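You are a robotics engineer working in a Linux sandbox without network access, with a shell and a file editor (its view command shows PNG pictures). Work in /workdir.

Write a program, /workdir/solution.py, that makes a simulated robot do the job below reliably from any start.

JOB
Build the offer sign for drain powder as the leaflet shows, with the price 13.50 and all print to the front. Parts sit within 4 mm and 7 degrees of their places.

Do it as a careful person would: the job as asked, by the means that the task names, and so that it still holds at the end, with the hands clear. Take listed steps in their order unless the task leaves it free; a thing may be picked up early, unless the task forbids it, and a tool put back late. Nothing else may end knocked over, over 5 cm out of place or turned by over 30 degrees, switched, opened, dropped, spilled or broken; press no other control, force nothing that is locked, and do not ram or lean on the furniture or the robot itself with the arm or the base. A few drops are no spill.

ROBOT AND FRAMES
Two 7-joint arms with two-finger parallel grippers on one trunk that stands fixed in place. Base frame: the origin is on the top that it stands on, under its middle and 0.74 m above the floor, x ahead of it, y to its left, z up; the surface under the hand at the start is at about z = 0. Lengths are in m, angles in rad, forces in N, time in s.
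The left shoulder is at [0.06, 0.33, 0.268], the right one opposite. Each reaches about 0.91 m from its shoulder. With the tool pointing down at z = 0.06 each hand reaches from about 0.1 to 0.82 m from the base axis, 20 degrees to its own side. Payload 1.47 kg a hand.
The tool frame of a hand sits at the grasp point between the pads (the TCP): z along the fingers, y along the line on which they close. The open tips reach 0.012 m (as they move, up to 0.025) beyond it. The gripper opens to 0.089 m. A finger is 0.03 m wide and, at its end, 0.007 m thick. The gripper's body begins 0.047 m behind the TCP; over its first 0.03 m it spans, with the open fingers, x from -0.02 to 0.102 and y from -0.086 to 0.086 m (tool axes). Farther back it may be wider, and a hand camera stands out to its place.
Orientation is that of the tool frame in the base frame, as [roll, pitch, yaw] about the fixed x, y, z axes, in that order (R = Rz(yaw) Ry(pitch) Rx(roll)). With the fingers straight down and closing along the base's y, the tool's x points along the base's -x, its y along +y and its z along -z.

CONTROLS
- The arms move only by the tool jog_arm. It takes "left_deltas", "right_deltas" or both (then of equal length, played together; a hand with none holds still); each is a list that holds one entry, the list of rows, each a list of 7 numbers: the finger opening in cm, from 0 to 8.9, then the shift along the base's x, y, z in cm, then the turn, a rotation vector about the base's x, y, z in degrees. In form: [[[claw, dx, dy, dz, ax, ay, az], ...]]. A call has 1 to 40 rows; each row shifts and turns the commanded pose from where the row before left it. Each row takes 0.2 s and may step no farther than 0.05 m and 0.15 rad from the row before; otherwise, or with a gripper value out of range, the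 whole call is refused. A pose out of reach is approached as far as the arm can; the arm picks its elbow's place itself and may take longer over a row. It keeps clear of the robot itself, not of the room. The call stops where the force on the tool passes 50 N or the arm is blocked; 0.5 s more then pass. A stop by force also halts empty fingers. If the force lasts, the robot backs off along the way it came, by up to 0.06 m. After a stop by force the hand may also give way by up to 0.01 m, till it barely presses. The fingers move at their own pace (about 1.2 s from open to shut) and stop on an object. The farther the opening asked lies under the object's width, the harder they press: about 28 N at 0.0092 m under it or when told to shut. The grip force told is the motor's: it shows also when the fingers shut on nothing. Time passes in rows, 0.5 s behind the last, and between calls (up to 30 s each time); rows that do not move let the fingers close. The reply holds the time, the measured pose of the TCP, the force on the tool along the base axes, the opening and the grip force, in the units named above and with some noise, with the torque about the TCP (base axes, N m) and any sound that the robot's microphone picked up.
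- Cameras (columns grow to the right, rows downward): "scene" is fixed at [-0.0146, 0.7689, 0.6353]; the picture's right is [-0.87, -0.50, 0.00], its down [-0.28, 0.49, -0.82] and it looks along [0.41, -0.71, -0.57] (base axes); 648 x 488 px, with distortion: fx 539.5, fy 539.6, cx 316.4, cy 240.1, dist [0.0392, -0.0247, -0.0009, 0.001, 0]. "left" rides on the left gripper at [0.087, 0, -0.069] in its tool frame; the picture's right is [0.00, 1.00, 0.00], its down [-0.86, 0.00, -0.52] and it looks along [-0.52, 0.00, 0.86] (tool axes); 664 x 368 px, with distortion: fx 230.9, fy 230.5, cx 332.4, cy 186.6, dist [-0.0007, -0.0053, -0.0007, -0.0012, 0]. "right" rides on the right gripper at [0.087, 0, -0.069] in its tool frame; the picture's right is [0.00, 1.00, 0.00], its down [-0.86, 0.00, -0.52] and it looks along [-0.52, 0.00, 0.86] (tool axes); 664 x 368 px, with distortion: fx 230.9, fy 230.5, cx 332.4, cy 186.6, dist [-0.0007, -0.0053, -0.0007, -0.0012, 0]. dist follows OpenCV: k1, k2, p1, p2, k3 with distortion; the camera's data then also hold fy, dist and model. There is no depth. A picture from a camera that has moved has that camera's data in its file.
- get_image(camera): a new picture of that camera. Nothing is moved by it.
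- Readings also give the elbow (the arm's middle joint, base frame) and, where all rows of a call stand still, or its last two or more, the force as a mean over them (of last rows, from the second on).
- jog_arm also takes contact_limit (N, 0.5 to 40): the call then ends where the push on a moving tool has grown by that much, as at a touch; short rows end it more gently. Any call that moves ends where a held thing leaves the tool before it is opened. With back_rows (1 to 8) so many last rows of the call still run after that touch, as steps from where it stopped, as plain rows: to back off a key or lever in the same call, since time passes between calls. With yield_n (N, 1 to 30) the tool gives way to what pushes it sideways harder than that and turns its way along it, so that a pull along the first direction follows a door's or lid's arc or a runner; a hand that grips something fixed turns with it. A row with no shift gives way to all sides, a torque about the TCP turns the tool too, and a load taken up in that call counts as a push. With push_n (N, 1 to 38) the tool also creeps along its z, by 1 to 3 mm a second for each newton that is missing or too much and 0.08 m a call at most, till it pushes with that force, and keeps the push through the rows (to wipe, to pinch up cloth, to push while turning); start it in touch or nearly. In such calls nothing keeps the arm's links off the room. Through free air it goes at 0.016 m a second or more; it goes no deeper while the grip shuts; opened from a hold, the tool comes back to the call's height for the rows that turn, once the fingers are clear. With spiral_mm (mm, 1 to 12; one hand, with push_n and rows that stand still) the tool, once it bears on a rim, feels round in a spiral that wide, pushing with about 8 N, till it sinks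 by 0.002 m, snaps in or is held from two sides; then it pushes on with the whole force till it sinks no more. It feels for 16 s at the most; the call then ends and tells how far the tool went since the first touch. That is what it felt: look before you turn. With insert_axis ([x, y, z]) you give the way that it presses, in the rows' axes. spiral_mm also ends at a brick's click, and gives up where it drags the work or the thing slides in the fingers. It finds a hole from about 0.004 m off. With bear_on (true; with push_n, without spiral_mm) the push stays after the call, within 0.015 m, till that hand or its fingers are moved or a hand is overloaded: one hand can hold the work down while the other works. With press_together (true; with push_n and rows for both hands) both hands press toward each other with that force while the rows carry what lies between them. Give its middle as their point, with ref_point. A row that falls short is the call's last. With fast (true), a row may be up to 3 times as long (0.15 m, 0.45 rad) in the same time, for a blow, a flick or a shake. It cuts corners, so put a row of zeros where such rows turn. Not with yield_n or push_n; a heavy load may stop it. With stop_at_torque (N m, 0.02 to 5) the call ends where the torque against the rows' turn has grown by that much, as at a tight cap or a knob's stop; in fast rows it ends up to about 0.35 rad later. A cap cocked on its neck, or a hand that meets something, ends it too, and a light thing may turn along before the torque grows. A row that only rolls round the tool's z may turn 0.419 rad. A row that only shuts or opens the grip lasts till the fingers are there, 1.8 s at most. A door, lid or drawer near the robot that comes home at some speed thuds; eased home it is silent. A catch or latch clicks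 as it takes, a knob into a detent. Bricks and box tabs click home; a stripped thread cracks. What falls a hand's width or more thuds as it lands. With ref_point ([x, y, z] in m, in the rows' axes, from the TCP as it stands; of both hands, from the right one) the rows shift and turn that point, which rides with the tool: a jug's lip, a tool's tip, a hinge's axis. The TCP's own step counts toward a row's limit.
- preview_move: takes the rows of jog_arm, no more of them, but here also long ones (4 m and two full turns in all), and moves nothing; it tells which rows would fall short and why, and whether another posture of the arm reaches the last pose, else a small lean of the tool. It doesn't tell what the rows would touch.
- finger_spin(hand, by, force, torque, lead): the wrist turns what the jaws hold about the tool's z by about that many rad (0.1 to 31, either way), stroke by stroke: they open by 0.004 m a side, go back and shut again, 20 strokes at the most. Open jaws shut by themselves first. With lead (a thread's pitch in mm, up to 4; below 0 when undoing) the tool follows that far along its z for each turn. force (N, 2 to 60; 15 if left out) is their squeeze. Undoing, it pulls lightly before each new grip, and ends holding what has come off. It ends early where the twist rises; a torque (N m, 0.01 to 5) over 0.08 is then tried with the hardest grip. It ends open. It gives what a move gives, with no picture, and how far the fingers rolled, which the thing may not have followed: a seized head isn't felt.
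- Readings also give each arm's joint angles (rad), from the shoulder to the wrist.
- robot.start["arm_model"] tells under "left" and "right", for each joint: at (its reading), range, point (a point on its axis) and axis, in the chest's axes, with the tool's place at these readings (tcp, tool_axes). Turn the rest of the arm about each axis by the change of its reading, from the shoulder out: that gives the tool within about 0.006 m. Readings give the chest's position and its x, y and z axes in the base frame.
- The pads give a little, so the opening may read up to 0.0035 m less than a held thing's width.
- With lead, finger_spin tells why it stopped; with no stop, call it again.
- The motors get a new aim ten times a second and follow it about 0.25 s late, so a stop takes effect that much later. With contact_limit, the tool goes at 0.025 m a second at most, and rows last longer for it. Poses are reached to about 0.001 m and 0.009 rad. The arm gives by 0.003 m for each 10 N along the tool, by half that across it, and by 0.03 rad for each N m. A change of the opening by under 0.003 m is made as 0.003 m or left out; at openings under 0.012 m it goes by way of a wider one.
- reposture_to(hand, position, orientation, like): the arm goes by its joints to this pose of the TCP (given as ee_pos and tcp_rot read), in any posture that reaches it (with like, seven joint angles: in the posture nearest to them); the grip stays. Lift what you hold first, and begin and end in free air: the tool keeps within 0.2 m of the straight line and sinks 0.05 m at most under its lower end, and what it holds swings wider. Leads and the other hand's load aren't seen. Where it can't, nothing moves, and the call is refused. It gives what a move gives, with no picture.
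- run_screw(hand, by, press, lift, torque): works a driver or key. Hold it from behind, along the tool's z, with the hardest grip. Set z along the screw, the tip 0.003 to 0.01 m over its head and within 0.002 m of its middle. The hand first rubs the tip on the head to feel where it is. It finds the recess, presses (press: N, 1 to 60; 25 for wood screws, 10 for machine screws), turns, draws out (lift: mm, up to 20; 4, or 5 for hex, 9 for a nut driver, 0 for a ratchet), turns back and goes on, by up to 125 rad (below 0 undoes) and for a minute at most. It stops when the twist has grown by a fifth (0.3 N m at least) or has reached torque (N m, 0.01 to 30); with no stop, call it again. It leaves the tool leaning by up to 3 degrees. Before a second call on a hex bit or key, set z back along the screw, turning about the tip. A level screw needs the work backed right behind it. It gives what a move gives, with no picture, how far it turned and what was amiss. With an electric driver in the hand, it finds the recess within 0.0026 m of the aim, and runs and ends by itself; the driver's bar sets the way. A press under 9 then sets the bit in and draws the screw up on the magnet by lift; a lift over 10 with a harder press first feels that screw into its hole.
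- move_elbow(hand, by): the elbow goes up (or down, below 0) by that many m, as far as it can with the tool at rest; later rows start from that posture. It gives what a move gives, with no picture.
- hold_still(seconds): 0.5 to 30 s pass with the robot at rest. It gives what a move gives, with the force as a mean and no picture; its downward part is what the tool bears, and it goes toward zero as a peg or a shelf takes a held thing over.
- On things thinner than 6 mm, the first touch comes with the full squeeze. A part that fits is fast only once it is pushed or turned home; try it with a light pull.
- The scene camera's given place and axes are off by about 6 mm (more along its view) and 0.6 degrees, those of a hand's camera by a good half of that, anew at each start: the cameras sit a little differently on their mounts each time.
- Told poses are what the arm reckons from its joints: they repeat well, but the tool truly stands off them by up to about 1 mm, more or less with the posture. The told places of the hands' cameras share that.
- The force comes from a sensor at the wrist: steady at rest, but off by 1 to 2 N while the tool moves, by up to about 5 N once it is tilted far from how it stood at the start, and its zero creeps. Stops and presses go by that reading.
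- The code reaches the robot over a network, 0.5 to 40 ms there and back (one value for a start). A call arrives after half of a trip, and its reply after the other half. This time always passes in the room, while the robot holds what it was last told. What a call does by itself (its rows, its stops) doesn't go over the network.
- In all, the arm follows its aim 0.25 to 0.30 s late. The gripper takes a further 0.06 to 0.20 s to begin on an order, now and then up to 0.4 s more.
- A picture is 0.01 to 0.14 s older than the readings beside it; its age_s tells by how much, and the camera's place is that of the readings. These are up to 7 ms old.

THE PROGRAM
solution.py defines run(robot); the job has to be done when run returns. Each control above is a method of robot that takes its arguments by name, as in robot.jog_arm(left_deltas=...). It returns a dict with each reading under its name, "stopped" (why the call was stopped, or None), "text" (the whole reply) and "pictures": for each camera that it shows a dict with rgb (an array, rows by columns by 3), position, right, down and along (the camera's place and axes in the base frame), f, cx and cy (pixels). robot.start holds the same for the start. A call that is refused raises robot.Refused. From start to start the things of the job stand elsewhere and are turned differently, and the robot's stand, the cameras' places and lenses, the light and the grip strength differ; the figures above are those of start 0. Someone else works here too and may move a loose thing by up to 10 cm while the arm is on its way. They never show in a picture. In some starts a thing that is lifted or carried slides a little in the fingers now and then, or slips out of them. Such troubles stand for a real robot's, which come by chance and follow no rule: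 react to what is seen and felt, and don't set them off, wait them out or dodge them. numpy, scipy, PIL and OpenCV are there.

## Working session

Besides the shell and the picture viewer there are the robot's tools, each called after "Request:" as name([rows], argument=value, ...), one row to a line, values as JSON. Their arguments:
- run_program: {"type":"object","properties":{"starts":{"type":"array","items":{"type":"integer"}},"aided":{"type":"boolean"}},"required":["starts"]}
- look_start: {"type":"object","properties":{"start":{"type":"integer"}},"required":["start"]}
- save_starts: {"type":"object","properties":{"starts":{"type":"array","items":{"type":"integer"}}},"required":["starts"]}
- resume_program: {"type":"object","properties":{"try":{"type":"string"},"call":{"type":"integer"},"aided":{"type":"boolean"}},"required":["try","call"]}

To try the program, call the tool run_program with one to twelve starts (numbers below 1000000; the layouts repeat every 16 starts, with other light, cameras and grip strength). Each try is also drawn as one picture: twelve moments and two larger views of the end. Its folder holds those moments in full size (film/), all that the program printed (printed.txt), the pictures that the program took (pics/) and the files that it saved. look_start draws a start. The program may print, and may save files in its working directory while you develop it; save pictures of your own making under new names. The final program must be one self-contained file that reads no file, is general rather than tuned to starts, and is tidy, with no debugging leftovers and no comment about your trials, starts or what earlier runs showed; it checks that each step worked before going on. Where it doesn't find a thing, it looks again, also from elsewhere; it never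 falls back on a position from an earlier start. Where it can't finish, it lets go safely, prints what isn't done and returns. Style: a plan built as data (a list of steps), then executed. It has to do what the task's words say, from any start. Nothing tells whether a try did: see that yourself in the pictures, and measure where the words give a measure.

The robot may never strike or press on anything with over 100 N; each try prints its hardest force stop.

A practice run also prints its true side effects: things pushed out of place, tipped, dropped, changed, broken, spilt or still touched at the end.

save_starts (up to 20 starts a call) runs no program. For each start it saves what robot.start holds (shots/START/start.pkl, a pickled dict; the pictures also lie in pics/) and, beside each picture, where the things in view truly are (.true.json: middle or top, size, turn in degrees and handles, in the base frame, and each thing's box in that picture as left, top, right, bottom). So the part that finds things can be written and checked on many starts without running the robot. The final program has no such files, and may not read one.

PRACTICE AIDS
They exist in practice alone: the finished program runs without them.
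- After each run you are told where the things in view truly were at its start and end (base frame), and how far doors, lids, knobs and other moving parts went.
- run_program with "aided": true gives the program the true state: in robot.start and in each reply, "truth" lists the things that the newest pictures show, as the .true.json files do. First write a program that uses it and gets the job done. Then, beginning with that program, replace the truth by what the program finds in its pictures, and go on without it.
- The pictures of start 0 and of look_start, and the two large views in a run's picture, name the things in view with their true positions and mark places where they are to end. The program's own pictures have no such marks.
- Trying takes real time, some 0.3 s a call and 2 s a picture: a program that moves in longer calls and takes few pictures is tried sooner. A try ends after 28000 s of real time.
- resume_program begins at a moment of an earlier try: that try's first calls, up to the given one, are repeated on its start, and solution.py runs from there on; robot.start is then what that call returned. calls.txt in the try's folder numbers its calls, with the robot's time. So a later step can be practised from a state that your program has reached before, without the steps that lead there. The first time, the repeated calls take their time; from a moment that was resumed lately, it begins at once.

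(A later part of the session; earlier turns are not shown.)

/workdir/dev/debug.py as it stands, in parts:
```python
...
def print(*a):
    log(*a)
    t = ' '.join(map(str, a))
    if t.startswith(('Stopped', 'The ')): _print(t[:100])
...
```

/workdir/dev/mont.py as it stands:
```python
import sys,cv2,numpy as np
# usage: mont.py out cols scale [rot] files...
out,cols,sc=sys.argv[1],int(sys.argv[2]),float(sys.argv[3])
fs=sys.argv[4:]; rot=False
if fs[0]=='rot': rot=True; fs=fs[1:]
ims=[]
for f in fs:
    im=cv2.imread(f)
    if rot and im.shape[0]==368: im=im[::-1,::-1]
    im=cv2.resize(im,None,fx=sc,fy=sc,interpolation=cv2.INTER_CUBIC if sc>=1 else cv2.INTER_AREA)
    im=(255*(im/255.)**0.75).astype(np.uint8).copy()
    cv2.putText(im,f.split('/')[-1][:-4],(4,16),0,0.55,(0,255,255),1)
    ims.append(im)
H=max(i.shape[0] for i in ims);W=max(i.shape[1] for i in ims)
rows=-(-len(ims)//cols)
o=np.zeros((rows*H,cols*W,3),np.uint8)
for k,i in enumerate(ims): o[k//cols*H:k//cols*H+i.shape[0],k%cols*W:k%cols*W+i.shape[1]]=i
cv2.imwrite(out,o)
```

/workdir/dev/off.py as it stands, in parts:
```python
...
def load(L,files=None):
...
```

```bash
cd /workdir; sed -n 420,760p dev/p4_job.py
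```

```text
        arm = self.grip(part, holds, [seat])
        if arm is None and part.parent is None:
            self.draw_out(part, fitting, seat)
            arm = self.grip(part, holds, [seat])
        if arm is None:
            raise Trouble(f"no hand can carry the {part.name} to its seat")
        grasp, before = arm.aim.copy(), self.look(arm)
        arm.move(raised(grasp, 0.035), contact_limit=12)
        self.check_hold(arm, part)
        if self.scene.has_slid(before, self.look(arm), part) and fussy:
            self.lower(arm, part, grasp)
            raise Trouble(f"the {part.name} slid in the fingers as it was lifted")
        arm.rise(self.clear_height(arm.aim, part, inverse(part.place)))
        self.check_hold(arm, part)

    def check_hold(self, arm, part):
        if not arm.loaded:
            raise Trouble(f"the {part.name} has left the fingers")

    def let_go(self, arm, part, parent, place):
        arm.set_claw(opening_for(arm.span))
        part.parent, part.place = parent, place
        arm.move(raised(arm.aim, 0.06))

    def lower(self, arm, part, grasp):
        """Lowers the part in hand till it stands where it came from, and lets go."""
        arm.feel(raised(grasp, -0.008), 6, 0.0015)
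        self.let_go(arm, part, self.pickup.parent, self.pickup.place)

    def carry(self, arm, part, goal):
        """Takes the part in hand to over a pose of the hand: straight and as low as things allow, or else over all."""
        start, things = arm.aim, self.surroundings(part)
        shift, turn = (goal - start)[:3, 3] * (1, 1, 0), turn_between(start, goal)
        line = [frame(start[:3, 3] + share * shift, share * turn) @ frame(-start[:3, 3]) @ start
                for share in np.linspace(0, 1, 16)]
        for lift in (0, 0.03, 0.06, 0.1, 0.14):
            way = [raised(pose, lift) for pose in line]
            loads = (hand_blocks(pose, arm.width) + part.blocks(pose @ part.place) for pose in way)
            if (all(gap_between(load, [*things, TABLE], 0.02) > 0.015 for load in loads)
                    and np.isfinite(arm.postures_for(way, things)[1])):
                arm.move(way[0])
                if arm.can_move(way[-1]):
                    return arm.move(way[-1])
        self.travel(arm, at_height(goal, self.clear_height(goal, part, inverse(part.place))))

    def put_back(self, arm, part):
        grasp = self.pickup.pose @ self.pickup.hold
        self.carry(arm, part, grasp)
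        arm.feel(at_height(grasp, min(grasp[2, 3] + 0.05, arm.aim[2, 3])), 6)
        self.lower(arm, part, grasp)

    # ------------------------------------------------------------ after a fall

    def seek(self, arm, part, seat):
        """Finds a part that is out of the fingers where it came from or in its seat, or else recovers it."""
        home, spot = self.pickup[:2], arm.pose[:3, 3]
        near_home = np.linalg.norm(spot[:2] - (self.pickup.pose @ self.pickup.hold)[:2, 3]) < 0.03
        part.parent, part.place = home
        arm.rise(self.clear_height(arm.pose))
        arm.set_claw(OPEN)
        for part.parent, part.place in [home, seat[:2]] if near_home else [seat[:2], home]:
            if part.parent and self.examine(part, lambda shot: self.scene.shows_front(shot, part), views=3):
                return
        part.put(None)
        self.recover(part, spot)

    def circle(self, part):
        """Pictures of a part from its four sides, however it lies."""
        middle, level = apply(part.pose, part.middle), part.pose[:2, np.abs(part.pose[2, :3]).argmin()]
        sides = [frame(middle, (0, 0, np.arctan2(*level[::-1]) + k * np.pi / 2)) for k in range(4)]
        return [shot for side in sides for shot in itertools.islice(self.looks(self.front_views(side, 0)), 1)]

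    def find_fallen(self, part, spot):
        """Looks for a part where it is thought to be, round a spot, then all over the table. Returns close views."""
        spots = iter([spot, *sorted(TABLE_SPOTS, key=lambda each: np.linalg.norm(each - spot))])
        while not (part.located and self.scene.follow_loose(shots := self.circle(part), part)):
            spot = next(spots, None)
            if spot is None:
                raise Lost(f"the {part.name} has fallen and is not to be found")
            self.scene.search_fallen(list(itertools.islice(self.looks(self.views_round(spot, 0.3)), 4)), part)
        return shots

    def fixtures(self, part):
        return [*self.surroundings(part), *TRUNK, *(arm.column() for arm in self.arms)]

    def most_open(self, part, spots):
        """The order of spots on the table from the roomy, central and near ones on."""
        room = np.minimum(distances(spots, self.fixtures(part)), 0.12)
        remote = sum(np.linalg.norm((spots - spot)[:, :2], axis=1) for spot in (TABLE_MIDDLE, part.pose[:3, 3]))
        return np.argsort(0.15 * remote - room)

    def open_places(self, arm, part, hold, holds):
        """Poses in the open, in the best rest, where an arm can set a part down and one of the holds takes it on."""
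        turns, rest = best_rest(part, hold)
        spots, things = np.mgrid[0.22:0.55:0.04, -0.44:0.45:0.04, 0:1].reshape(3, -1).T, self.surroundings(part)
        for spot in spots[self.most_open(part, spots)[:60:3]]:
            places = [frame(spot, (0, 0, yaw)) @ rest for yaw in np.radians(np.arange(0, 360, 45))]
            for place in sorted(places, key=lambda each: np.linalg.norm(turn_between(part.pose, each))):
                if (gap_between(part.blocks(place), things) > 0.03
                        and self.choose_hold(part, [(0, hold)], [place], [(arm.other, hold)])[0] < 3
                        and self.choose_hold(part, holds, [place], (), RUN_UP, limit=10 * max(turns, 1) - 1)[1]):
                    yield place

    def free_slots(self, arm, part, hold):
        """The empty slots, of the holders or the sign, in which an arm can stand a part in the best rest."""
        slots = [*self.homes.items(), *((self.kit[fitting.part], self.seat(fitting)) for fitting in FITTINGS)]
        rest, things, found = best_rest(part, hold)[1], self.surroundings(part), []
        for (owner, slot), yaw in itertools.product(slots, np.radians([0, 90, 180, 270])):
            slot = slot._replace(place=slot.place @ frame(turn=(0, 0, yaw)) @ rest)
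            if (owner.boxes == part.boxes and not part.thick and not alike(slot.pose, self.pickup.pose)
                    and (np.abs(slot.place[:2, :3]) @ part.size < part.size[:2] + 1e-4).all()
                    and gap_between(part.blocks(raised(slot.pose, slot.depth + 0.003)), things) > 0.002):
                cost = self.choose_hold(part, [(0, hold)], [slot.pose], [(arm.other, hold)], limit=5)
                if cost[1]:
                    found.append((cost[0] + 3 * np.linalg.norm((slot.pose - part.pose)[:3, 3]), slot))
        return [slot for _, slot in sorted(found, key=lambda each: each[0])]

    def reach_in(self, part, holds, places, refused, shut=False):
        """Brings the first hand that gets there along its fingers to a part; at a flat one, on down to a touch.
        Returns the arm and the hold, or None."""
        flat = shut or part.size[np.abs(part.pose[2, :3]).argmax()] < 0.015
        for arm, hold in itertools.islice(self.choices(part, holds, places, refused, RUN_UP, shut), 6):
            goal, span = part.pose @ hold, 0 if shut else span_of(part, hold)
            start = goal @ frame((0, 0, -RUN_UP))
            with suppress(NoWay):
                arm.set_claw(0 if shut else opening_for(span))
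                self.travel(arm, at_height(start, self.clear_height(start)))
                arm.move(start, contact_limit=6)
                if not arm.can_move(goal):
                    continue
                if arm.feel(raised(goal, 0.01), 6) or arm.feel(raised(goal, -0.01 * flat), 3, 0.0012):
                    # The tips come forward as they close.
                    arm.move(arm.aim @ frame((0, 0, min(finger_reach(arm.claw) - finger_reach(span) + 0.002, 0))))
                return arm, hold
        return None

    def turn_over(self, arm, hold, part, holds):
        """Takes a part as it lies and sets it down, in a slot or in the open, as near to upright as the hold allows."""
        origin, parent, opening = part.pose, part.parent, arm.claw
        clear = raised(arm.aim, 0.075) if parent else origin @ hold @ frame((0, 0, -RUN_UP))
        if not self.close_on(arm, part, hold) or arm.feel(raised(arm.aim, 0.005), 12) or arm.feel(clear, 12):
            arm.set_claw(opening)
            part.put(origin, parent)
            arm.move(clear, contact_limit=12)
            raise Trouble("it did not come along")
        for slot in self.free_slots(arm, part, hold)[:3]:
            with suppress(NoWay):
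                if self.insert(part, slot, sighted=False):
                    return self.let_go(arm, part, slot.host, slot.place)
                break
        places = ((None, place) for place in self.open_places(arm, part, hold, holds))
        for where in itertools.chain(places, [self.pickup[:2]]):
            self.pickup = Pickup(*where, inverse(part.place))
            with suppress(NoWay):
                return self.put_back(arm, part)
        raise Trouble("it cannot be set down")

    def shift(self, part, holds, tried):
        """Moves a part that no hand can take toward the open with shut fingers; otherwise than the times tried."""
        things, level = self.fixtures(part), np.abs(part.pose[2, :3]).max() > 0.99
        draws = [draw for draw in DRAWS[self.most_open(part, apply(part.pose, part.middle) + DRAWS)]
                 if slides_freely(part.blocks(raised(part.pose, 0.004)), draw, things)]
        draws = draws[tried:] + draws[:tried]
        for pressing in (True, False) if level and tried % 2 == 0 else (False, True):
            refused = []
            useful = (draw for draw in draws[:20 * level:2]
                      if self.choose_hold(part, holds, [frame(draw) @ part.pose], (), RUN_UP)[1])
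            for draw in itertools.chain(useful, draws):
                touches = pressing_holds(part) if pressing else pushing_holds(part, draw, things)
                if reached := self.reach_in(part, touches, [part.pose, frame(draw) @ part.pose], refused, shut=True):
                    arm = reached[0]
                    if pressing:
                        part.put(frame(arm.rub(draw)) @ part.pose)
                    else:
                        part.put(None)
                        arm.shove(draw)
                    arm.move(arm.aim @ frame((0, 0, -RUN_UP)), contact_limit=12)
                    return arm.set_claw(OPEN)
        if tried >= 2:
            raise Lost(f"the {part.name} has fallen out of reach")

    def recover(self, part, spot=None):
        """Finds a fallen part and, a quarter turn at a time, stands it upright in a slot or on the table."""
        holds, refused, shifts = turning_holds(part), [], itertools.count()
        for _ in range(3 * ATTEMPTS):
            shots = self.find_fallen(part, part.pose[:3, 3] if part.located else spot)
            spot = part.pose[:3, 3]
            read = self.scene.read_print(shots, part)
            if read and part.pose[2, 2] > 0.995 and (part.parent or part.pose[2, 3] < 0.004):
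                return part.put(part.pose if part.parent else levelled(part.pose), part.parent)
            if part.size[[0, 2]].min() > WIDEST_GRIP and abs(part.pose[2, 1]) > 0.97:
                raise Lost(f"the {part.name} lies flat and is too wide for the fingers")
            try:
                if reached := self.reach_in(part, holds, [part.pose], refused):
                    self.turn_over(*reached, part, holds)
                else:
                    self.shift(part, holds, next(shifts))
                refused.clear()
            except Trouble as trouble:
                arm = part.parent if isinstance(part.parent, Arm) else None
                if isinstance(trouble, Lost) or (arm and arm.loaded):
                    raise Lost(trouble) from None
                print(f"While standing the {part.name} up: {trouble}.")
                if arm:
                    spot = arm.pose[:3, 3]
                    part.put(None)
                    arm.set_claw(OPEN)
        raise Lost(f"the {part.name} has fallen and no hand gets it upright")

    # ------------------------------------------------------------ fitting

    def sight_host(self, shot, part, host):
        self.check_hold(shot.arm, part)
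        if part.thick and not self.scene.follow_held(shot, part, 0.02, 0.25):
            self.put_back(shot.arm, part)
            raise Trouble(f"the {part.name} had shifted in the fingers")
        if not self.scene.follow(shot, host.root):
            self.find_again(shot.arm, host.root)
            raise Trouble(f"the {host.root.name} was not where it had been")

    def insert(self, part, slot, sighted=True):
        """Brings a held part over a slot, if sighted with looks at the host, and lowers it.
        Returns whether it stands deep in it."""
        arm, host, rim = part.parent, slot.host, slot.depth

        def tool_at(height, aside=(0, 0)):
            return host.pose @ frame((*aside, height)) @ slot.place @ inverse(part.place)

        def foot_height():
            return (part.pose - slot.pose)[2] @ (*part.middle, 1)

        if sighted:
            high = self.clear_height(tool_at(0), part, inverse(part.place))
            sides = (0.09, -0.09) if part.thick else (0,)
            shot = next(self.looks([(arm, at_height(tool_at(0, (0, side)), high)) for side in sides]), None)
            if shot is None:
                raise Trouble(f"the {arm.side} hand does not reach the {host.name}")
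            self.sight_host(shot, part, host)
        else:
            self.carry(arm, part, tool_at(0))
        for attempt, aside in enumerate(RIM_TRIES * (1, -1 if slot.place[1, 3] > 0 else 1)):
            arm.move(at_height(tool_at(0, aside), arm.aim[2, 3]))
            if not arm.feel(tool_at(rim + 0.012, aside), 6):
                if sighted and not part.thick:
                    self.sight_host(self.look(arm), part, host)
                arm.move(at_height(tool_at(0, aside), arm.aim[2, 3]))
                if not arm.feel(tool_at(rim + 0.007, aside), 6):
                    arm.feel(tool_at(-0.01, aside), 4, 0.0012)
            arm.push_on(tool_at(-0.01)[2, 3])
            self.check_hold(arm, part)
            if foot_height() < -0.008:  # Nothing has stopped it, so it is beside the slot.
                arm.move(raised(arm.aim, rim + 0.022))
                return False
            if foot_height() < rim - 0.006:
                return True
            if attempt == 1:
                # A part that has slid in the fingers stops high even in its seat; the rim tells how low it hangs.
                part.put(raised(part.pose, min(rim - foot_height(), 0)), arm)
            arm.move(raised(arm.aim, 0.01 if attempt else rim + 0.008))
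        return False

    def confirm(self, arm, part, seat):
        """Makes sure that a part just let go stands in its seat. Of a card, only the front tells that."""
        shot = self.look(arm)
        if not (self.scene.follow(shot, seat.host.root) and self.scene.shows(shot, part)) or part.name in CARD_PRINT:
            self.seek(arm, part, seat)

    def assemble(self, fitting):
        """Fits a part; after a mishap it finds out how things stand and goes on from there."""
        part, seat = self.kit[fitting.part], self.seat(fitting)
        for attempt in range(ATTEMPTS):
            try:
                if isinstance(part.parent, Arm) and not part.parent.loaded:
                    self.seek(part.parent, part, seat)
                if not seat.has(part) and not isinstance(part.parent, Arm):
                    self.take(part, fitting, fussy=attempt < ATTEMPTS / 2)
                if not seat.has(part):
                    arm = part.parent
                    if not self.insert(part, seat):
                        if part.thick:
                            self.put_back(arm, part)
                        raise Trouble(f"the {part.name} did not go in")
                    self.let_go(arm, part, seat.host, seat.place)
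                    self.confirm(arm, part, seat)
            except Trouble as trouble:
                if isinstance(trouble, Lost) or not part.located:
                    raise
                print(f"While fitting the {part.name}: {trouble}.")
            if seat.has(part):
                if any(other.host == part.name for other in FITTINGS):
                    self.scene.wobbly[part] = seat.place
                return
        raise Trouble(f"it failed {ATTEMPTS} times")

    def inspect(self):
        """Looks from the front for every part of the sign, and reads its print."""
        unseen = {fitting.part for fitting in FITTINGS}

        def tick_off(shot):
            unseen.difference_update([name for name in unseen if self.scene.shows_front(shot, self.kit[name])])
            return not unseen

        if not any(self.examine(self.kit["base"], tick_off, height, views=3) for height in (0.15, 0.05)):
            raise Trouble(f"no picture shows these in their places: {', '.join(sorted(unseen))}")

    def withdraw(self, arm):
        """Sets down what a hand still holds and takes it out of the way."""
        part = self.held_by(arm)
        if part and arm.loaded:
            self.put_back(arm, part)
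        self.park(arm)


PRICE = "1350"
FITTINGS = [Fitting("drain powder card", "base", (0, -0.04, 0.014), 0.0105, 0.035),
            Fitting("post", "base", (0, 0.012, 0.014), 0.028, 0.05),
            Fitting("head", "post", (0, 0, 0.1), 0.02, 0.036),
            *(Fitting(f"figure {figure}", "head", (x, TILE_ROW, 0.026), 0.014, 0.045)
              for figure, x in zip(PRICE, TILE_SLOTS)),
            Fitting("offer card", "head", (0, CARD_ROW, 0.024), 0.016, 0.059)]
PLAN = [("find the parts", Job.survey, ()),
        *((f"fit the {fitting.part}", Job.assemble, (fitting,)) for fitting in FITTINGS),
        ("check the sign", Job.inspect, ())]


def run(robot):
    job = Job(robot)
    for done, (task, action, arguments) in enumerate(PLAN):
        try:
            action(job, *arguments)
        except Exception as trouble:  # Whatever has gone wrong, the hands are still to be cleared.
            print(f"Stopped: {trouble}. Not done: {', '.join(step[0] for step in PLAN[done:])}.")
            break
        print(f"Done: {task}.")
    for arm in job.arms:
        try:
            job.withdraw(arm)
        except (Trouble, robot.Refused) as trouble:
            print(f"The {arm.side} hand is not clear: {trouble}.")
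```

```bash
cd /workdir; cat dev/p2_arm.py
```

```text
# ---------------------------------------------------------------- the arms

OPEN, PAD_MIDDLE = 0.089, 0.006
TRUNK = [Box(-0.018, 0, 0.186, 0.06, 0.075, 0.115).block(np.eye(4)),
         Box(0, 0, 0.086, 0.086, 0, 0.075).block(np.eye(4)),
         beam((0.005, 0, 0.11), (-0.14, 0, 0.63), 0.018)]
TRUNK_POINTS = edge_points(TRUNK, 0.03)
COLUMN_ROOM = 0.07
SWING_RADIUS = 0.38
SWIVELS = np.array([0, 0.4, -0.4, 0.8, -0.8])


def finger_reach(opening):
    """How far the tips lie beyond the TCP."""
    return 0.025 - 0.013 * (opening / OPEN) ** 2.5


def hand_blocks(pose, opening):
    """Gripper body, camera and fingers."""
    boxes = [Box(-0.01, 0, 0.1, 0.11, -0.16, -0.075), Box(0.072, 0, 0.064, 0.04, -0.11, -0.047)]
    tip, side = finger_reach(opening), opening / 2
    for offset, thickness, start, end in [(0.0055, 0.011, tip - 0.06, tip), (0.0175, 0.025, -0.08, tip - 0.041),
                                          (0.025, 0.034, -0.08, tip - 0.062)]:
        boxes += [Box(0, sign * (side + offset), 0.032, thickness, start, end) for sign in (-1, 1)]
    return [box.block(pose) for box in boxes]


class Arm:
    """One arm: its readings, its kinematics and its moves."""

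    def __init__(self, rig, side):
        self.rig, self.side = rig, side
        model = rig.state["arm_model"][side]
        chest = np.array(rig.state["chest position"])
        self.rest, self.limits = np.array(model["at"]), np.array(model["range"])
        self.limits[5, 0] = 0  # The wrist is never flipped over.
        self.points, self.axes = np.array(model["point"]) + chest, np.array(model["axis"])
        self.axes /= np.linalg.norm(self.axes, axis=1, keepdims=True)
        tool_turn = Rotation.from_matrix(np.transpose(model["tool_axes"])).as_rotvec()
        self.tool = frame(np.array(model["tcp"]) + chest, tool_turn)
        self.sign = np.sign(self.points[0, 1])
        self.aim = self.pose
        self.claw, self.span = OPEN, 0
        self.mount, self.calibrated = np.eye(4), False
        self.parking = hand_down(-0.42, self.sign * 0.46, 0.38, -self.sign * 0.3)
        self.parked = [self.column(), *self.link_blocks(self.solve(self.parking, self.seeds(self.parking))[0][0])]

    @property
    def other(self):
        return next(arm for arm in self.rig.arms.values() if arm is not self)

    def reading(self, name):
        return np.array(self.rig.state[f"{self.side}_{name}"])

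    @property
    def pose(self):
        return frame(self.reading("ee_pos"), Rotation.from_euler("xyz", self.reading("tcp_rot")).as_rotvec())

    @property
    def joints(self):
        return self.reading("joint angles")

    @property
    def width(self):
        return float(self.reading("gripper_width"))

    @property
    def loaded(self):
        """Whether the fingers are as far apart as what they last closed on is thick."""
        return max(self.span - 0.004, 0.001) < self.width < self.span + 0.002

    def chain(self, postures):
        """Tool poses, joint points and joint axes for rows of joint angles."""
        count = len(postures)
        turns = Rotation.from_rotvec((self.axes * (postures - self.rest)[..., None]).reshape(-1, 3))
        turns = turns.as_matrix().reshape(count, 7, 3, 3)
        carry = np.tile(np.eye(4), (count, 1, 1))
        points, axes = np.zeros((2, count, 7, 3))
        for joint in range(7):
            points[:, joint] = carry[:, :3, :3] @ self.points[joint] + carry[:, :3, 3]
            axes[:, joint] = carry[:, :3, :3] @ self.axes[joint]
            carry[:, :3, :3] = carry[:, :3, :3] @ turns[:, joint]
            carry[:, :3, 3] = points[:, joint] - carry[:, :3, :3] @ self.points[joint]
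        return carry @ self.tool, points, axes

    def seeds(self, goal):
        """Rough postures that face a pose, one for each swivel of the elbow."""
        x, y = goal[:2, 3] - self.points[0, :2]
        bearing = np.arctan2(y, x) * np.sign(self.axes[0, 2])
        return np.array([[bearing, -0.3, swivel, 2.2, 0, 1.2, 0] for swivel in SWIVELS])

    def solve(self, goal, seeds):
        """Postures for a pose, each keeping its seed's third joint, and which of them reach it."""
        postures = np.array(seeds, float)
        for _ in range(40):
            tools, points, axes = self.chain(postures)
            turn = Rotation.from_matrix(goal[:3, :3] @ tools[:, :3, :3].transpose(0, 2, 1)).as_rotvec()
            error = np.hstack([goal[:3, 3] - tools[:, :3, 3], 0.3 * turn])
            slope = np.concatenate([np.cross(axes, tools[:, None, :3, 3] - points), 0.3 * axes], axis=2)
            slope[:, 2] = 0
            damped = slope.transpose(0, 2, 1) @ slope + 2e-4 * np.eye(6)
            step = (slope @ np.linalg.solve(damped, error[..., None]))[..., 0]
            postures += step / np.maximum(1, np.abs(step).max(axis=1, keepdims=True) / 0.5)
            postures[:, :6] = np.clip(postures[:, :6], *self.limits[:6].T)
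        postures[:, 6] = (postures[:, 6] + np.pi) % (2 * np.pi) - np.pi
        return postures, np.linalg.norm(error, axis=1) < 0.001

    def column(self):
        shoulder = self.points[0]
        return beam(shoulder * [1, 1, 0], shoulder + [0, 0, 0.06], 0.052)

    def link_blocks(self, posture=None):
        """Upper arm, forearm and wrist."""
        points = self.chain(np.array([self.joints if posture is None else posture]))[1][0]
        return [beam(points[a], points[b], 0.045) for a, b in [(1, 3), (3, 4), (4, 6)]]

    def blocks(self):
        """The whole arm as it stands."""
        return [self.column(), *self.link_blocks(), *hand_blocks(self.pose, self.width)]

    def strain(self, posture, hand, obstacles):
        """How awkward a posture is: swivelled, near joint limits, or near the robot or things."""
        margin = np.minimum(posture - self.limits[:, 0], self.limits[:, 1] - posture)
        if margin.min() < 0.05:
            return np.inf
        upper, fore, wrist = self.link_blocks(posture)
        columns = np.array([arm.points[0, :2] for arm in (self, self.other)])
        own = min(distances(hand, [upper, *TRUNK, *self.other.parked[1:]]).min(),
                  np.linalg.norm(hand[hand[:, 2] < 0.33, None, :2] - columns, axis=2).min(initial=1) - COLUMN_ROOM,
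                  distances(edge_points([wrist], 0.04), [self.column(), *TRUNK]).min(),
                  distances(TRUNK_POINTS, [upper, fore]).min())
        room = distances(obstacles, [upper, fore, wrist]).min()
        if own < 0 or room < 0.02:
            return np.inf
        return (0.5 * abs(posture[2]) + 6 * np.maximum(0.3 - margin, 0).sum()
                + 40 * max(0.04 - own, 0) + 20 * max(0.08 - room, 0))

    def postures_for(self, goals, obstacles=()):
        """The least strained postures for a row of poses near each other, and their worst strain."""
        seeds = self.seeds(goals[0])
        obstacles = edge_points([*self.other.parked, *obstacles], 0.03)
        strains, path = np.zeros(len(seeds)), []
        for goal in goals:
            postures, reached = self.solve(goal, seeds)
            if path:
                reached &= np.abs(postures - seeds).max(axis=1) < 1.5
            strains[~reached] = np.inf
            hand = edge_points(hand_blocks(goal, 0.058), 0.02)
            for k in np.flatnonzero(np.isfinite(strains)):
                strains[k] = max(strains[k], self.strain(postures[k], hand, obstacles))
            path.append(postures)
            seeds = postures
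        best = strains.argmin()
        return [postures[best] for postures in path], strains[best]

    def rows_to(self, goal, step=0.03, turn_step=0.12):
        shift, turn = goal[:3, 3] - self.aim[:3, 3], turn_between(self.aim, goal)
        if np.linalg.norm(turn) < 0.001:
            turn = np.zeros(3)
        count = int(max(np.linalg.norm(shift) / step, np.linalg.norm(turn) / turn_step)) + 1
        return [[self.claw * 100, *(shift * 100 / count), *(np.degrees(turn) / count)]] * count

    def jog(self, rows, **options):
        """Runs rows and keeps track of the commanded pose. Returns why it stopped, if it did."""
        stopped = None
        for first in range(0, len(rows), 40):
            batch = [[float(value) for value in row] for row in rows[first:first + 40]]
            stopped = self.rig.call("jog_arm", **{f"{self.side}_deltas": [batch]}, **options)["stopped"]
            for row in np.array(batch):
                self.aim[:3, :3] = frame(turn=np.radians(row[4:]))[:3, :3] @ self.aim[:3, :3]
                self.aim[:3, 3] += row[1:4] / 100
            if stopped:
                break
        if stopped or not self.is_at(self.aim, 0.002, 0.015):
            self.aim = self.pose
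        return stopped

    def is_at(self, goal, distance, angle):
        return (np.linalg.norm(goal[:3, 3] - self.pose[:3, 3]) < distance
                and np.linalg.norm(turn_between(self.pose, goal)) < angle)

    def can_move(self, goal):
        reply = self.rig.robot.preview_move(**{f"{self.side}_deltas": [self.rows_to(goal)[:40]]})
        return "short" not in reply["text"]

    def move(self, goal, **options):
        """A straight move that has to arrive."""
        for _ in range(2):
            stopped = self.jog(self.rows_to(goal) + [[self.claw * 100] + [0] * 6], **options)
            if stopped:
                raise Trouble(f"the {self.side} hand was stopped: {stopped}")
            if self.is_at(goal, 0.002, 0.015):
                return
        raise NoWay(f"the {self.side} hand fell short")

    def feel(self, goal, force, step=0.03):
        """A straight move that ends at a touch of this force. Returns whether it touched."""
        return bool(self.jog(self.rows_to(goal, step), contact_limit=force))

    def push_on(self, floor):
        """Pushes down from a touch, past the drag of a tight slot, for as long as that gains any depth."""
        height = np.inf
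        while self.aim[2, 3] < height - 0.001:
            height = self.aim[2, 3]
            self.feel(at_height(self.aim, floor), 8, 0.0012)

    def rub(self, draw):
        """Draws the tips, bearing down lightly, till they slip off or what is under them jams. Returns how far."""
        start, force, steps = self.pose, self.reading("wrist_force"), int(np.linalg.norm(draw) / 0.012) + 1
        for step in [0] + [1] * steps:
            rows = self.rows_to(frame(step * draw / steps) @ self.aim, 0.004)
            self.jog(rows if step else 3 * rows, push_n=3, insert_axis=[0, 0, -1])
            if np.linalg.norm((self.reading("wrist_force") - force)[:2]) > 3.5 or (start - self.pose)[2, 3] > 0.003:
                break
        return (self.pose - start)[:3, 3] * (1, 1, 0)

    def shove(self, draw):
        """Draws the tips just over what they stand on, till what they push jams, and backs off a little."""
        self.move(raised(self.aim, 0.002))
        self.feel(frame(draw) @ self.aim, 4)
        self.move(frame(-0.004 * draw / np.linalg.norm(draw)) @ self.aim)

    def set_claw(self, opening):
        self.claw = opening
        self.jog([[opening * 100] + [0] * 6])

    def swing(self, goal, posture, splits=2):
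        """A move by the joints through free air. If it is refused, it is tried straight or in two halves."""
        try:
            reply = self.rig.call("reposture_to", hand=self.side, position=goal[:3, 3].tolist(),
                                  orientation=Rotation.from_matrix(goal[:3, :3]).as_euler("xyz").tolist(),
                                  like=posture.tolist())
        except self.rig.robot.Refused as refusal:
            if self.is_at(goal, 0.3, 0.8) and self.can_move(goal):
                return self.move(goal)
            if not splits:
                raise NoWay(f"the {self.side} arm finds no way: {refusal}") from None
            halfway = (self.joints[None] + posture) / 2
            pose = self.chain(halfway)[0][0]
            pose[2, 3] = max(pose[2, 3], (self.pose[2, 3] + goal[2, 3]) / 2)
            self.swing(pose, self.solve(pose, halfway)[0][0], splits - 1)
            return self.swing(goal, posture, splits - 1)
        self.aim = goal.copy() if self.is_at(goal, 0.003, 0.02) else self.pose
        if reply["stopped"]:
            raise Trouble(f"the {self.side} arm was stopped: {reply['stopped']}")
        if not self.is_at(goal, 0.025, 0.15):
            raise NoWay(f"the {self.side} arm did not arrive")

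    def rise(self, height):
        """Goes straight up; where the arm can't, it does the rest by its joints."""
        goal = raised(self.aim, height - self.aim[2, 3])
        if height - self.aim[2, 3] > 0.003:
            stopped = self.jog(self.rows_to(goal))
            if stopped:
                raise Trouble(f"the {self.side} hand was stopped: {stopped}")
            if self.pose[2, 3] < height - 0.03:
                self.swing(goal, self.joints)

    def route(self, goal, height):
        """Pairs of pose and posture that lead across at a height, near the shoulder, and down to a goal."""
        goals = [goal] if goal[2, 3] > height - 0.003 else [goal, at_height(goal, height)]
        postures, strain = self.postures_for(goals)
        if not np.isfinite(strain):
            raise NoWay(f"the {self.side} arm does not reach there")
        route, change = [], postures[-1] - self.joints
        stages = int(abs(change[0] + change[2]) / 0.9) + 1
        for stage in range(1, stages):
            posture = self.joints + change * stage / stages
            pose, shoulder = self.chain(posture[None])[0][0], self.points[0, :2]
            pose[:2, 3] = shoulder + SWING_RADIUS * (pose[:2, 3] - shoulder) / np.linalg.norm(pose[:2, 3] - shoulder)
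            pose[2, 3] = max(pose[2, 3], height + 0.05)
            route.append((pose, self.solve(pose, [posture])[0][0]))
        return route + list(zip(goals[::-1], postures[::-1]))

    def sweep(self, route):
        """Poses that the tool passes on a route."""
        postures = [self.joints, *(posture for _, posture in route)]
        return self.chain(np.vstack([np.linspace(a, b, 12) for a, b in zip(postures, postures[1:])]))[0]


class Rig:
    """The robot with its newest readings."""

    def __init__(self, robot):
        self.robot, self.state = robot, dict(robot.start)
        self.arms = {side: Arm(self, side) for side in ("right", "left")}

    def call(self, control, **arguments):
        reply = getattr(self.robot, control)(**arguments)
        self.state.update(reply)
        return reply
```

```bash
cd /workdir; cat runs/048_start104/pics/451_right.json | head -c 900; echo; python3 - <<'E'
import json,glob,numpy as np
for f in sorted(glob.glob('/workdir/runs/048_start104/pics/*.json')):
    n=int(f.split('/')[-1][:3])
    if 330<=n<=600 and 'true' not in f:
        d=json.load(open(f))
        print(f.split('/')[-1],np.round(d['position'],3),np.round(d['along'],2),d.get('t'))
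E
sed -n 405,470p runs/048_start104/calls.txt | tr '\n' ';'
```

```text
{"position": [0.2242, -0.1383, 0.3694], "right": [-0.0004, -1.0, -0.0001], "down": [-0.8542, 0.0003, 0.52], "along": [-0.52, 0.0004, -0.8542], "f": 230.9, "cx": 332.4, "cy": 186.6, "fy": 230.5, "dist": [-0.0007, -0.0053, -0.0007, -0.0012, 0], "model": "radial", "age_s": 0.039}
337_left.json [ 0.232 -0.148  0.316] [ 0.    0.74 -0.67] None
340_left.json [0.431 0.051 0.316] [-0.75  0.   -0.67] None
343_left.json [0.232 0.25  0.316] [-0.   -0.74 -0.67] None
348_left.json [0.033 0.05  0.316] [ 0.74  0.   -0.67] None
354_left.json [-0.003 -0.156  0.248] [ 0.51  0.1  -0.85] None
357_left.json [-0.004 -0.156  0.137] [ 0.51  0.1  -0.85] None
372_right.json [ 0.251 -0.14   0.47 ] [-0.52  0.   -0.85] None
375_right.json [-0.082 -0.14   0.47 ] [ 0.52  0.   -0.86] None
393_left.json [ 0.035 -0.094  0.278] [ 0.19  0.04 -0.98] None
397_left.json [ 0.035 -0.094  0.167] [ 0.19  0.04 -0.98] None
416_left.json [ 0.011 -0.157  0.248] [ 0.51  0.11 -0.86] None
419_left.json [ 0.01  -0.156  0.137] [ 0.51  0.11 -0.86] None
423_left.json [ 0.011 -0.155  0.097] [ 0.51  0.1  -0.86] None
425_left.json [ 0.011 -0.155  0.132] [ 0.51  0.1  -0.86] None
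431_left.json [0.032 0.05  0.386] [ 0.75  0.   -0.67] None
434_left.json [ 0.051 -0.034  0.386] [ 0.67  0.31 -0.67] None
437_left.json [0.052 0.134 0.386] [ 0.67 -0.32 -0.67] None
451_right.json [ 0.224 -0.138  0.369] [-0.52  0.   -0.85] None
454_right.json [-0.03  -0.138  0.37 ] [ 0.52  0.   -0.86] None
457_right.json [ 0.096 -0.012  0.37 ] [ 0.   -0.52 -0.86] None
460_right.json [ 0.096 -0.265  0.37 ] [-0.    0.52 -0.86] None
467_right.json [ 0.246 -0.346  0.259] [-0.44  0.6  -0.67] None
472_right.json [ 0.29  -0.067  0.258] [-0.6  -0.44 -0.67] None
477_right.json [ 0.011 -0.025  0.259] [ 0.44 -0.6  -0.67] None
524_right.json [0.2   0.141 0.328] [ 0.53 -0.53 -0.67] None
529_right.json [ 0.2   -0.141  0.328] [ 0.52  0.53 -0.67] None
534_right.json [ 0.482 -0.14   0.328] [-0.53  0.52 -0.67] None
539_right.json [0.481 0.141 0.328] [-0.53 -0.52 -0.67] None
569_right.json [ 0.4   -0.099  0.262] [ 0.52 -0.53 -0.67] None
575_right.json [ 0.4   -0.381  0.262] [ 0.53  0.53 -0.67] None
580_right.json [ 0.682 -0.381  0.262] [-0.53  0.53 -0.67] None
591_right.json [ 0.602 -0.179  0.249] [-0.37 -0.37 -0.86] None
594_right.json [ 0.606 -0.174  0.139] [-0.36 -0.37 -0.85] None
598_right.json [ 0.606 -0.174  0.098] [-0.36 -0.37 -0.86] None
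600_right.json [ 0.606 -0.174  0.134] [-0.36 -0.37 -0.86] None
405 714.2 s reposture_to;406 715.8 s jog_arm;407 715.8 s get_image;408 719.8 s reposture_to;409 720.5 s jog_arm;410 720.5 s get_image;411 723.0 s reposture_to;412 723.8 s jog_arm;413 723.8 s get_image;414 727.4 s reposture_to;415 728.1 s jog_arm;416 728.1 s get_image;417 742.9 s reposture_to;418 745.4 s reposture_to;419 747.5 s reposture_to;420 748.4 s reposture_to;421 749.2 s jog_arm;422 749.2 s get_image;423 750.3 s jog_arm;424 752.2 s reposture_to;425 753.1 s reposture_to;426 753.9 s jog_arm;427 753.9 s get_image;428 755.0 s jog_arm;429 756.7 s reposture_to;430 757.6 s reposture_to;431 758.4 s jog_arm;432 758.4 s get_image;433 761.8 s jog_arm;434 762.8 s jog_arm;435 765.2 s reposture_to;436 767.6 s reposture_to;437 769.1 s reposture_to;438 771.4 s reposture_to;439 773.0 s reposture_to;440 774.6 s reposture_to;441 776.2 s jog_arm;442 778.8 s reposture_to;443 780.2 s reposture_to;444 782.5 s reposture_to;445 784.7 s reposture_to;446 786.5 s reposture_to;447 788.2 s reposture_to;448 789.0 s jog_arm;449 793.6 s jog_arm;450 793.7 s preview_move;451 797.2 s jog_arm;452 799.5 s jog_arm;453 800.9 s jog_arm;454 801.7 s jog_arm;455 805.3 s jog_arm;456 807.8 s jog_arm;457 807.8 s preview_move;458 811.5 s jog_arm;459 812.3 s jog_arm;460 820.0 s jog_arm;461 821.0 s jog_arm;462 822.4 s jog_arm;463 824.3 s jog_arm;464 826.8 s reposture_to;465 828.4 s reposture_to;466 830.8 s reposture_to;467 832.5 s reposture_to;468 834.2 s reposture_to;469 835.8 s jog_arm;470 837.7 s reposture_to;
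```

```bash
cd /workdir; python3 dev/mont.py m0.png 3 0.8 rot runs/048_start104/pics/{372_right,375_right,393_left,397_left,416_left,419_left,423_left,425_left,431_left,434_left,451_right,454_right,467_right,472_right,477_right}.png
```

```text
(no output)
```

View /workdir/m0.png

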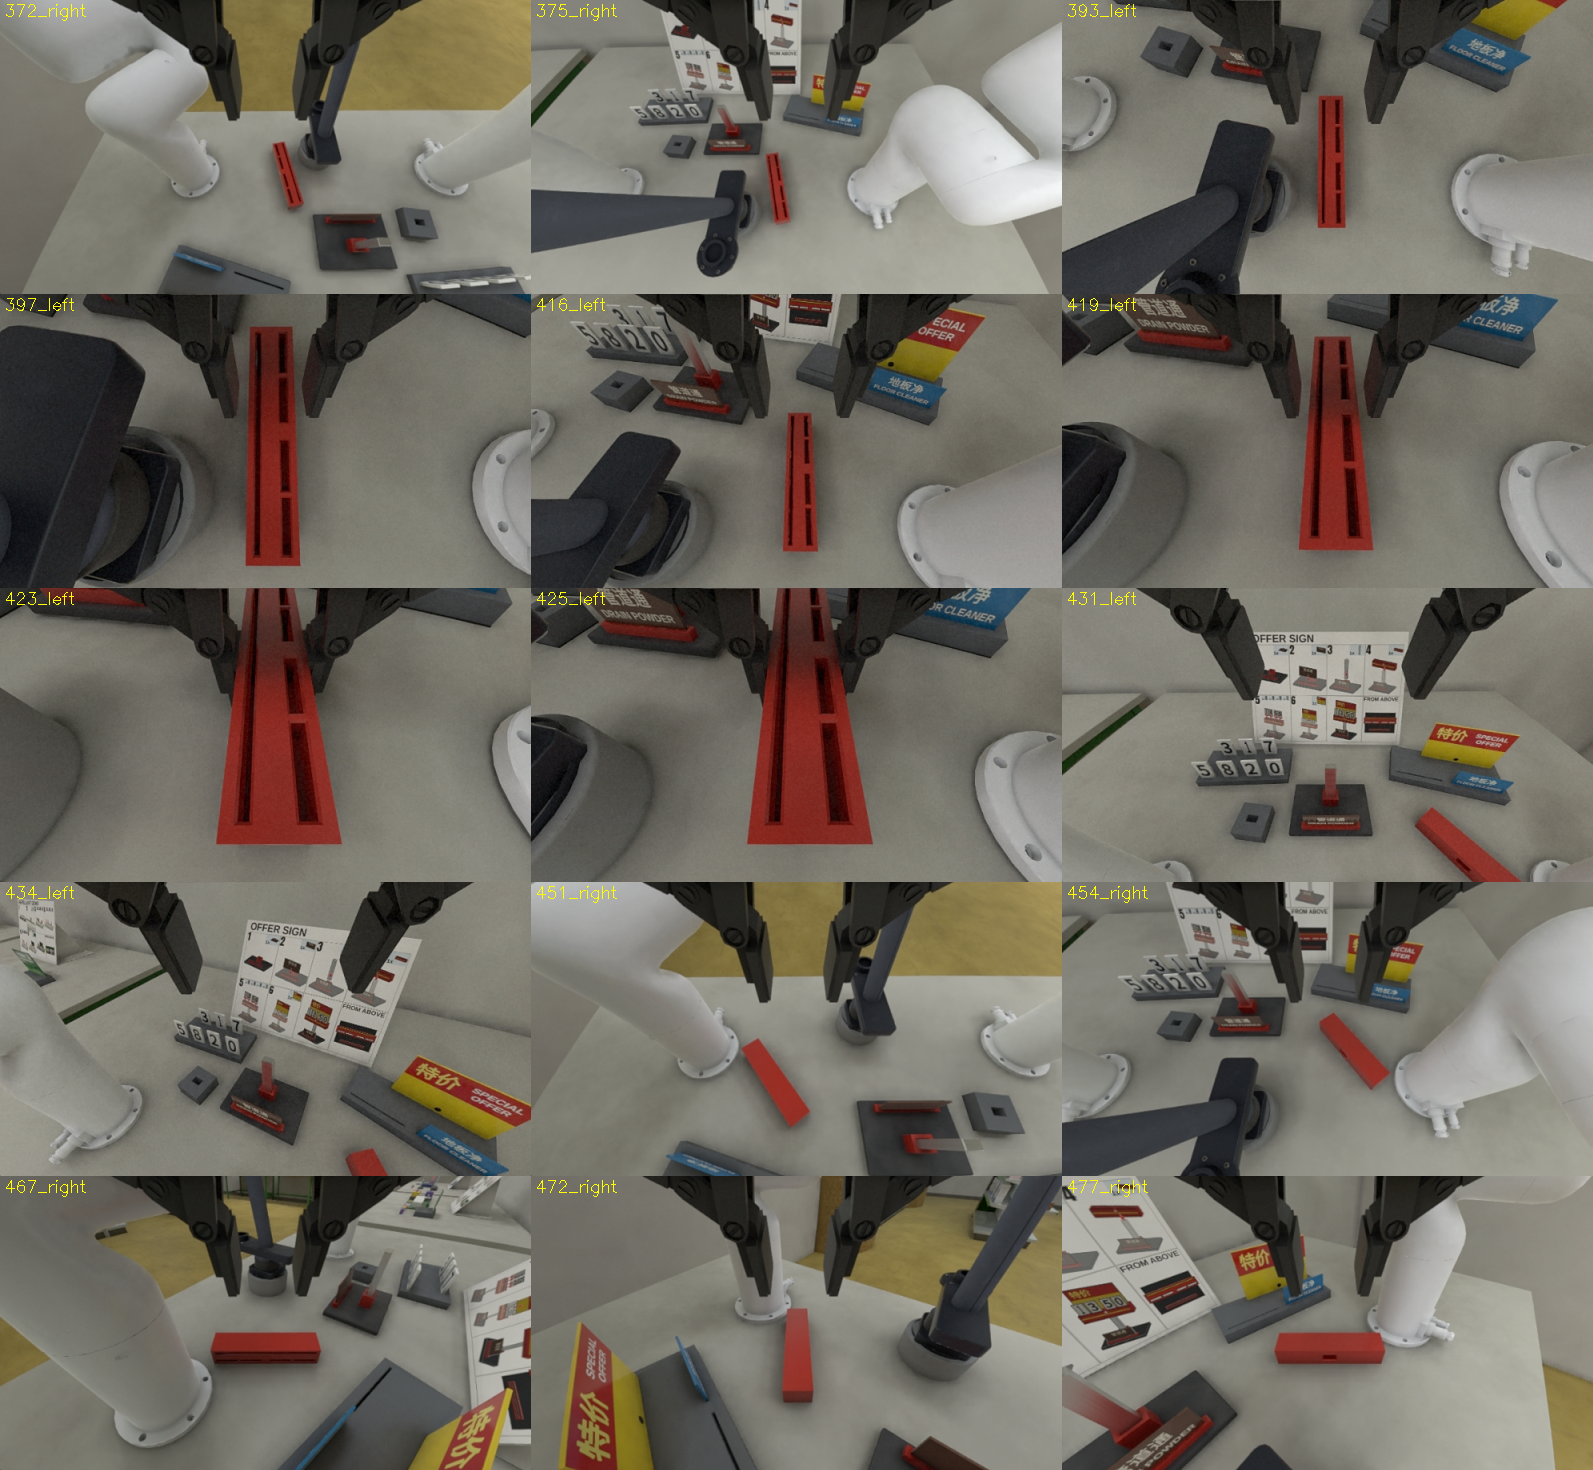

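```bash
cd /workdir; python3 dev/mont.py m0.png 3 0.8 rot runs/048_start104/pics/{524_right,529_right,534_right,539_right,569_right,575_right,580_right,591_right,594_right}.png; python3 dev/mont.py m1.png 2 1 runs/048_start104/film/{00_0s,09_965s,11_1298s}.png; sed -n 505,545p runs/048_start104/calls.txt | tr '\n' ';'; grep -n "LEAFLET\|def seek_leaflet" -A0 dev/p*.py; grep -n "TABLE\b" dev/p1_model.py dev/p3*.py
```

```text
505 889.5 s jog_arm;506 892.3 s jog_arm;507 893.7 s jog_arm;508 897.3 s reposture_to;509 898.8 s reposture_to;510 899.6 s jog_arm;511 904.9 s jog_arm;512 911.7 s jog_arm;513 912.6 s jog_arm;514 914.0 s jog_arm;515 915.8 s jog_arm;516 917.3 s jog_arm;517 919.3 s reposture_to;518 920.5 s reposture_to;519 921.3 s jog_arm;520 921.3 s get_image;521 922.5 s jog_arm;522 924.0 s jog_arm;523 929.3 s reposture_to;524 930.5 s reposture_to;525 931.3 s jog_arm;526 931.3 s get_image;527 932.6 s jog_arm;528 935.1 s reposture_to;529 935.9 s reposture_to;530 936.7 s jog_arm;531 936.7 s get_image;532 937.9 s jog_arm;533 939.3 s jog_arm;534 942.0 s reposture_to;535 943.3 s reposture_to;536 945.0 s jog_arm;537 946.4 s jog_arm;538 948.2 s reposture_to;539 949.5 s reposture_to;540 950.3 s jog_arm;541 950.3 s preview_move;542 950.3 s get_image;543 951.5 s jog_arm;544 956.6 s jog_arm;545 956.6 s get_image;dev/p1_model.py:223:LEAFLET_TOP = 0.265
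--
dev/p3_vision.py:294:def seek_leaflet(shots, bodies):
--
dev/p4_job.py:196:            height += max(LEAFLET_TOP - self.tallest(part) - 0.02, 0)
dev/p1_model.py:224:TABLE = Box(0.32, 0, 0.76, 1.24, -0.1, 0).block(np.eye(4))
dev/p3b_fallen.py:19:    free = (distances(ground, [TABLE]) < 0.001) & (down < rows - 24)
dev/p3b_fallen.py:59:    for pose, half in [TABLE, *(body.blocks()[0] for body in bodies if body.thick)]:
```

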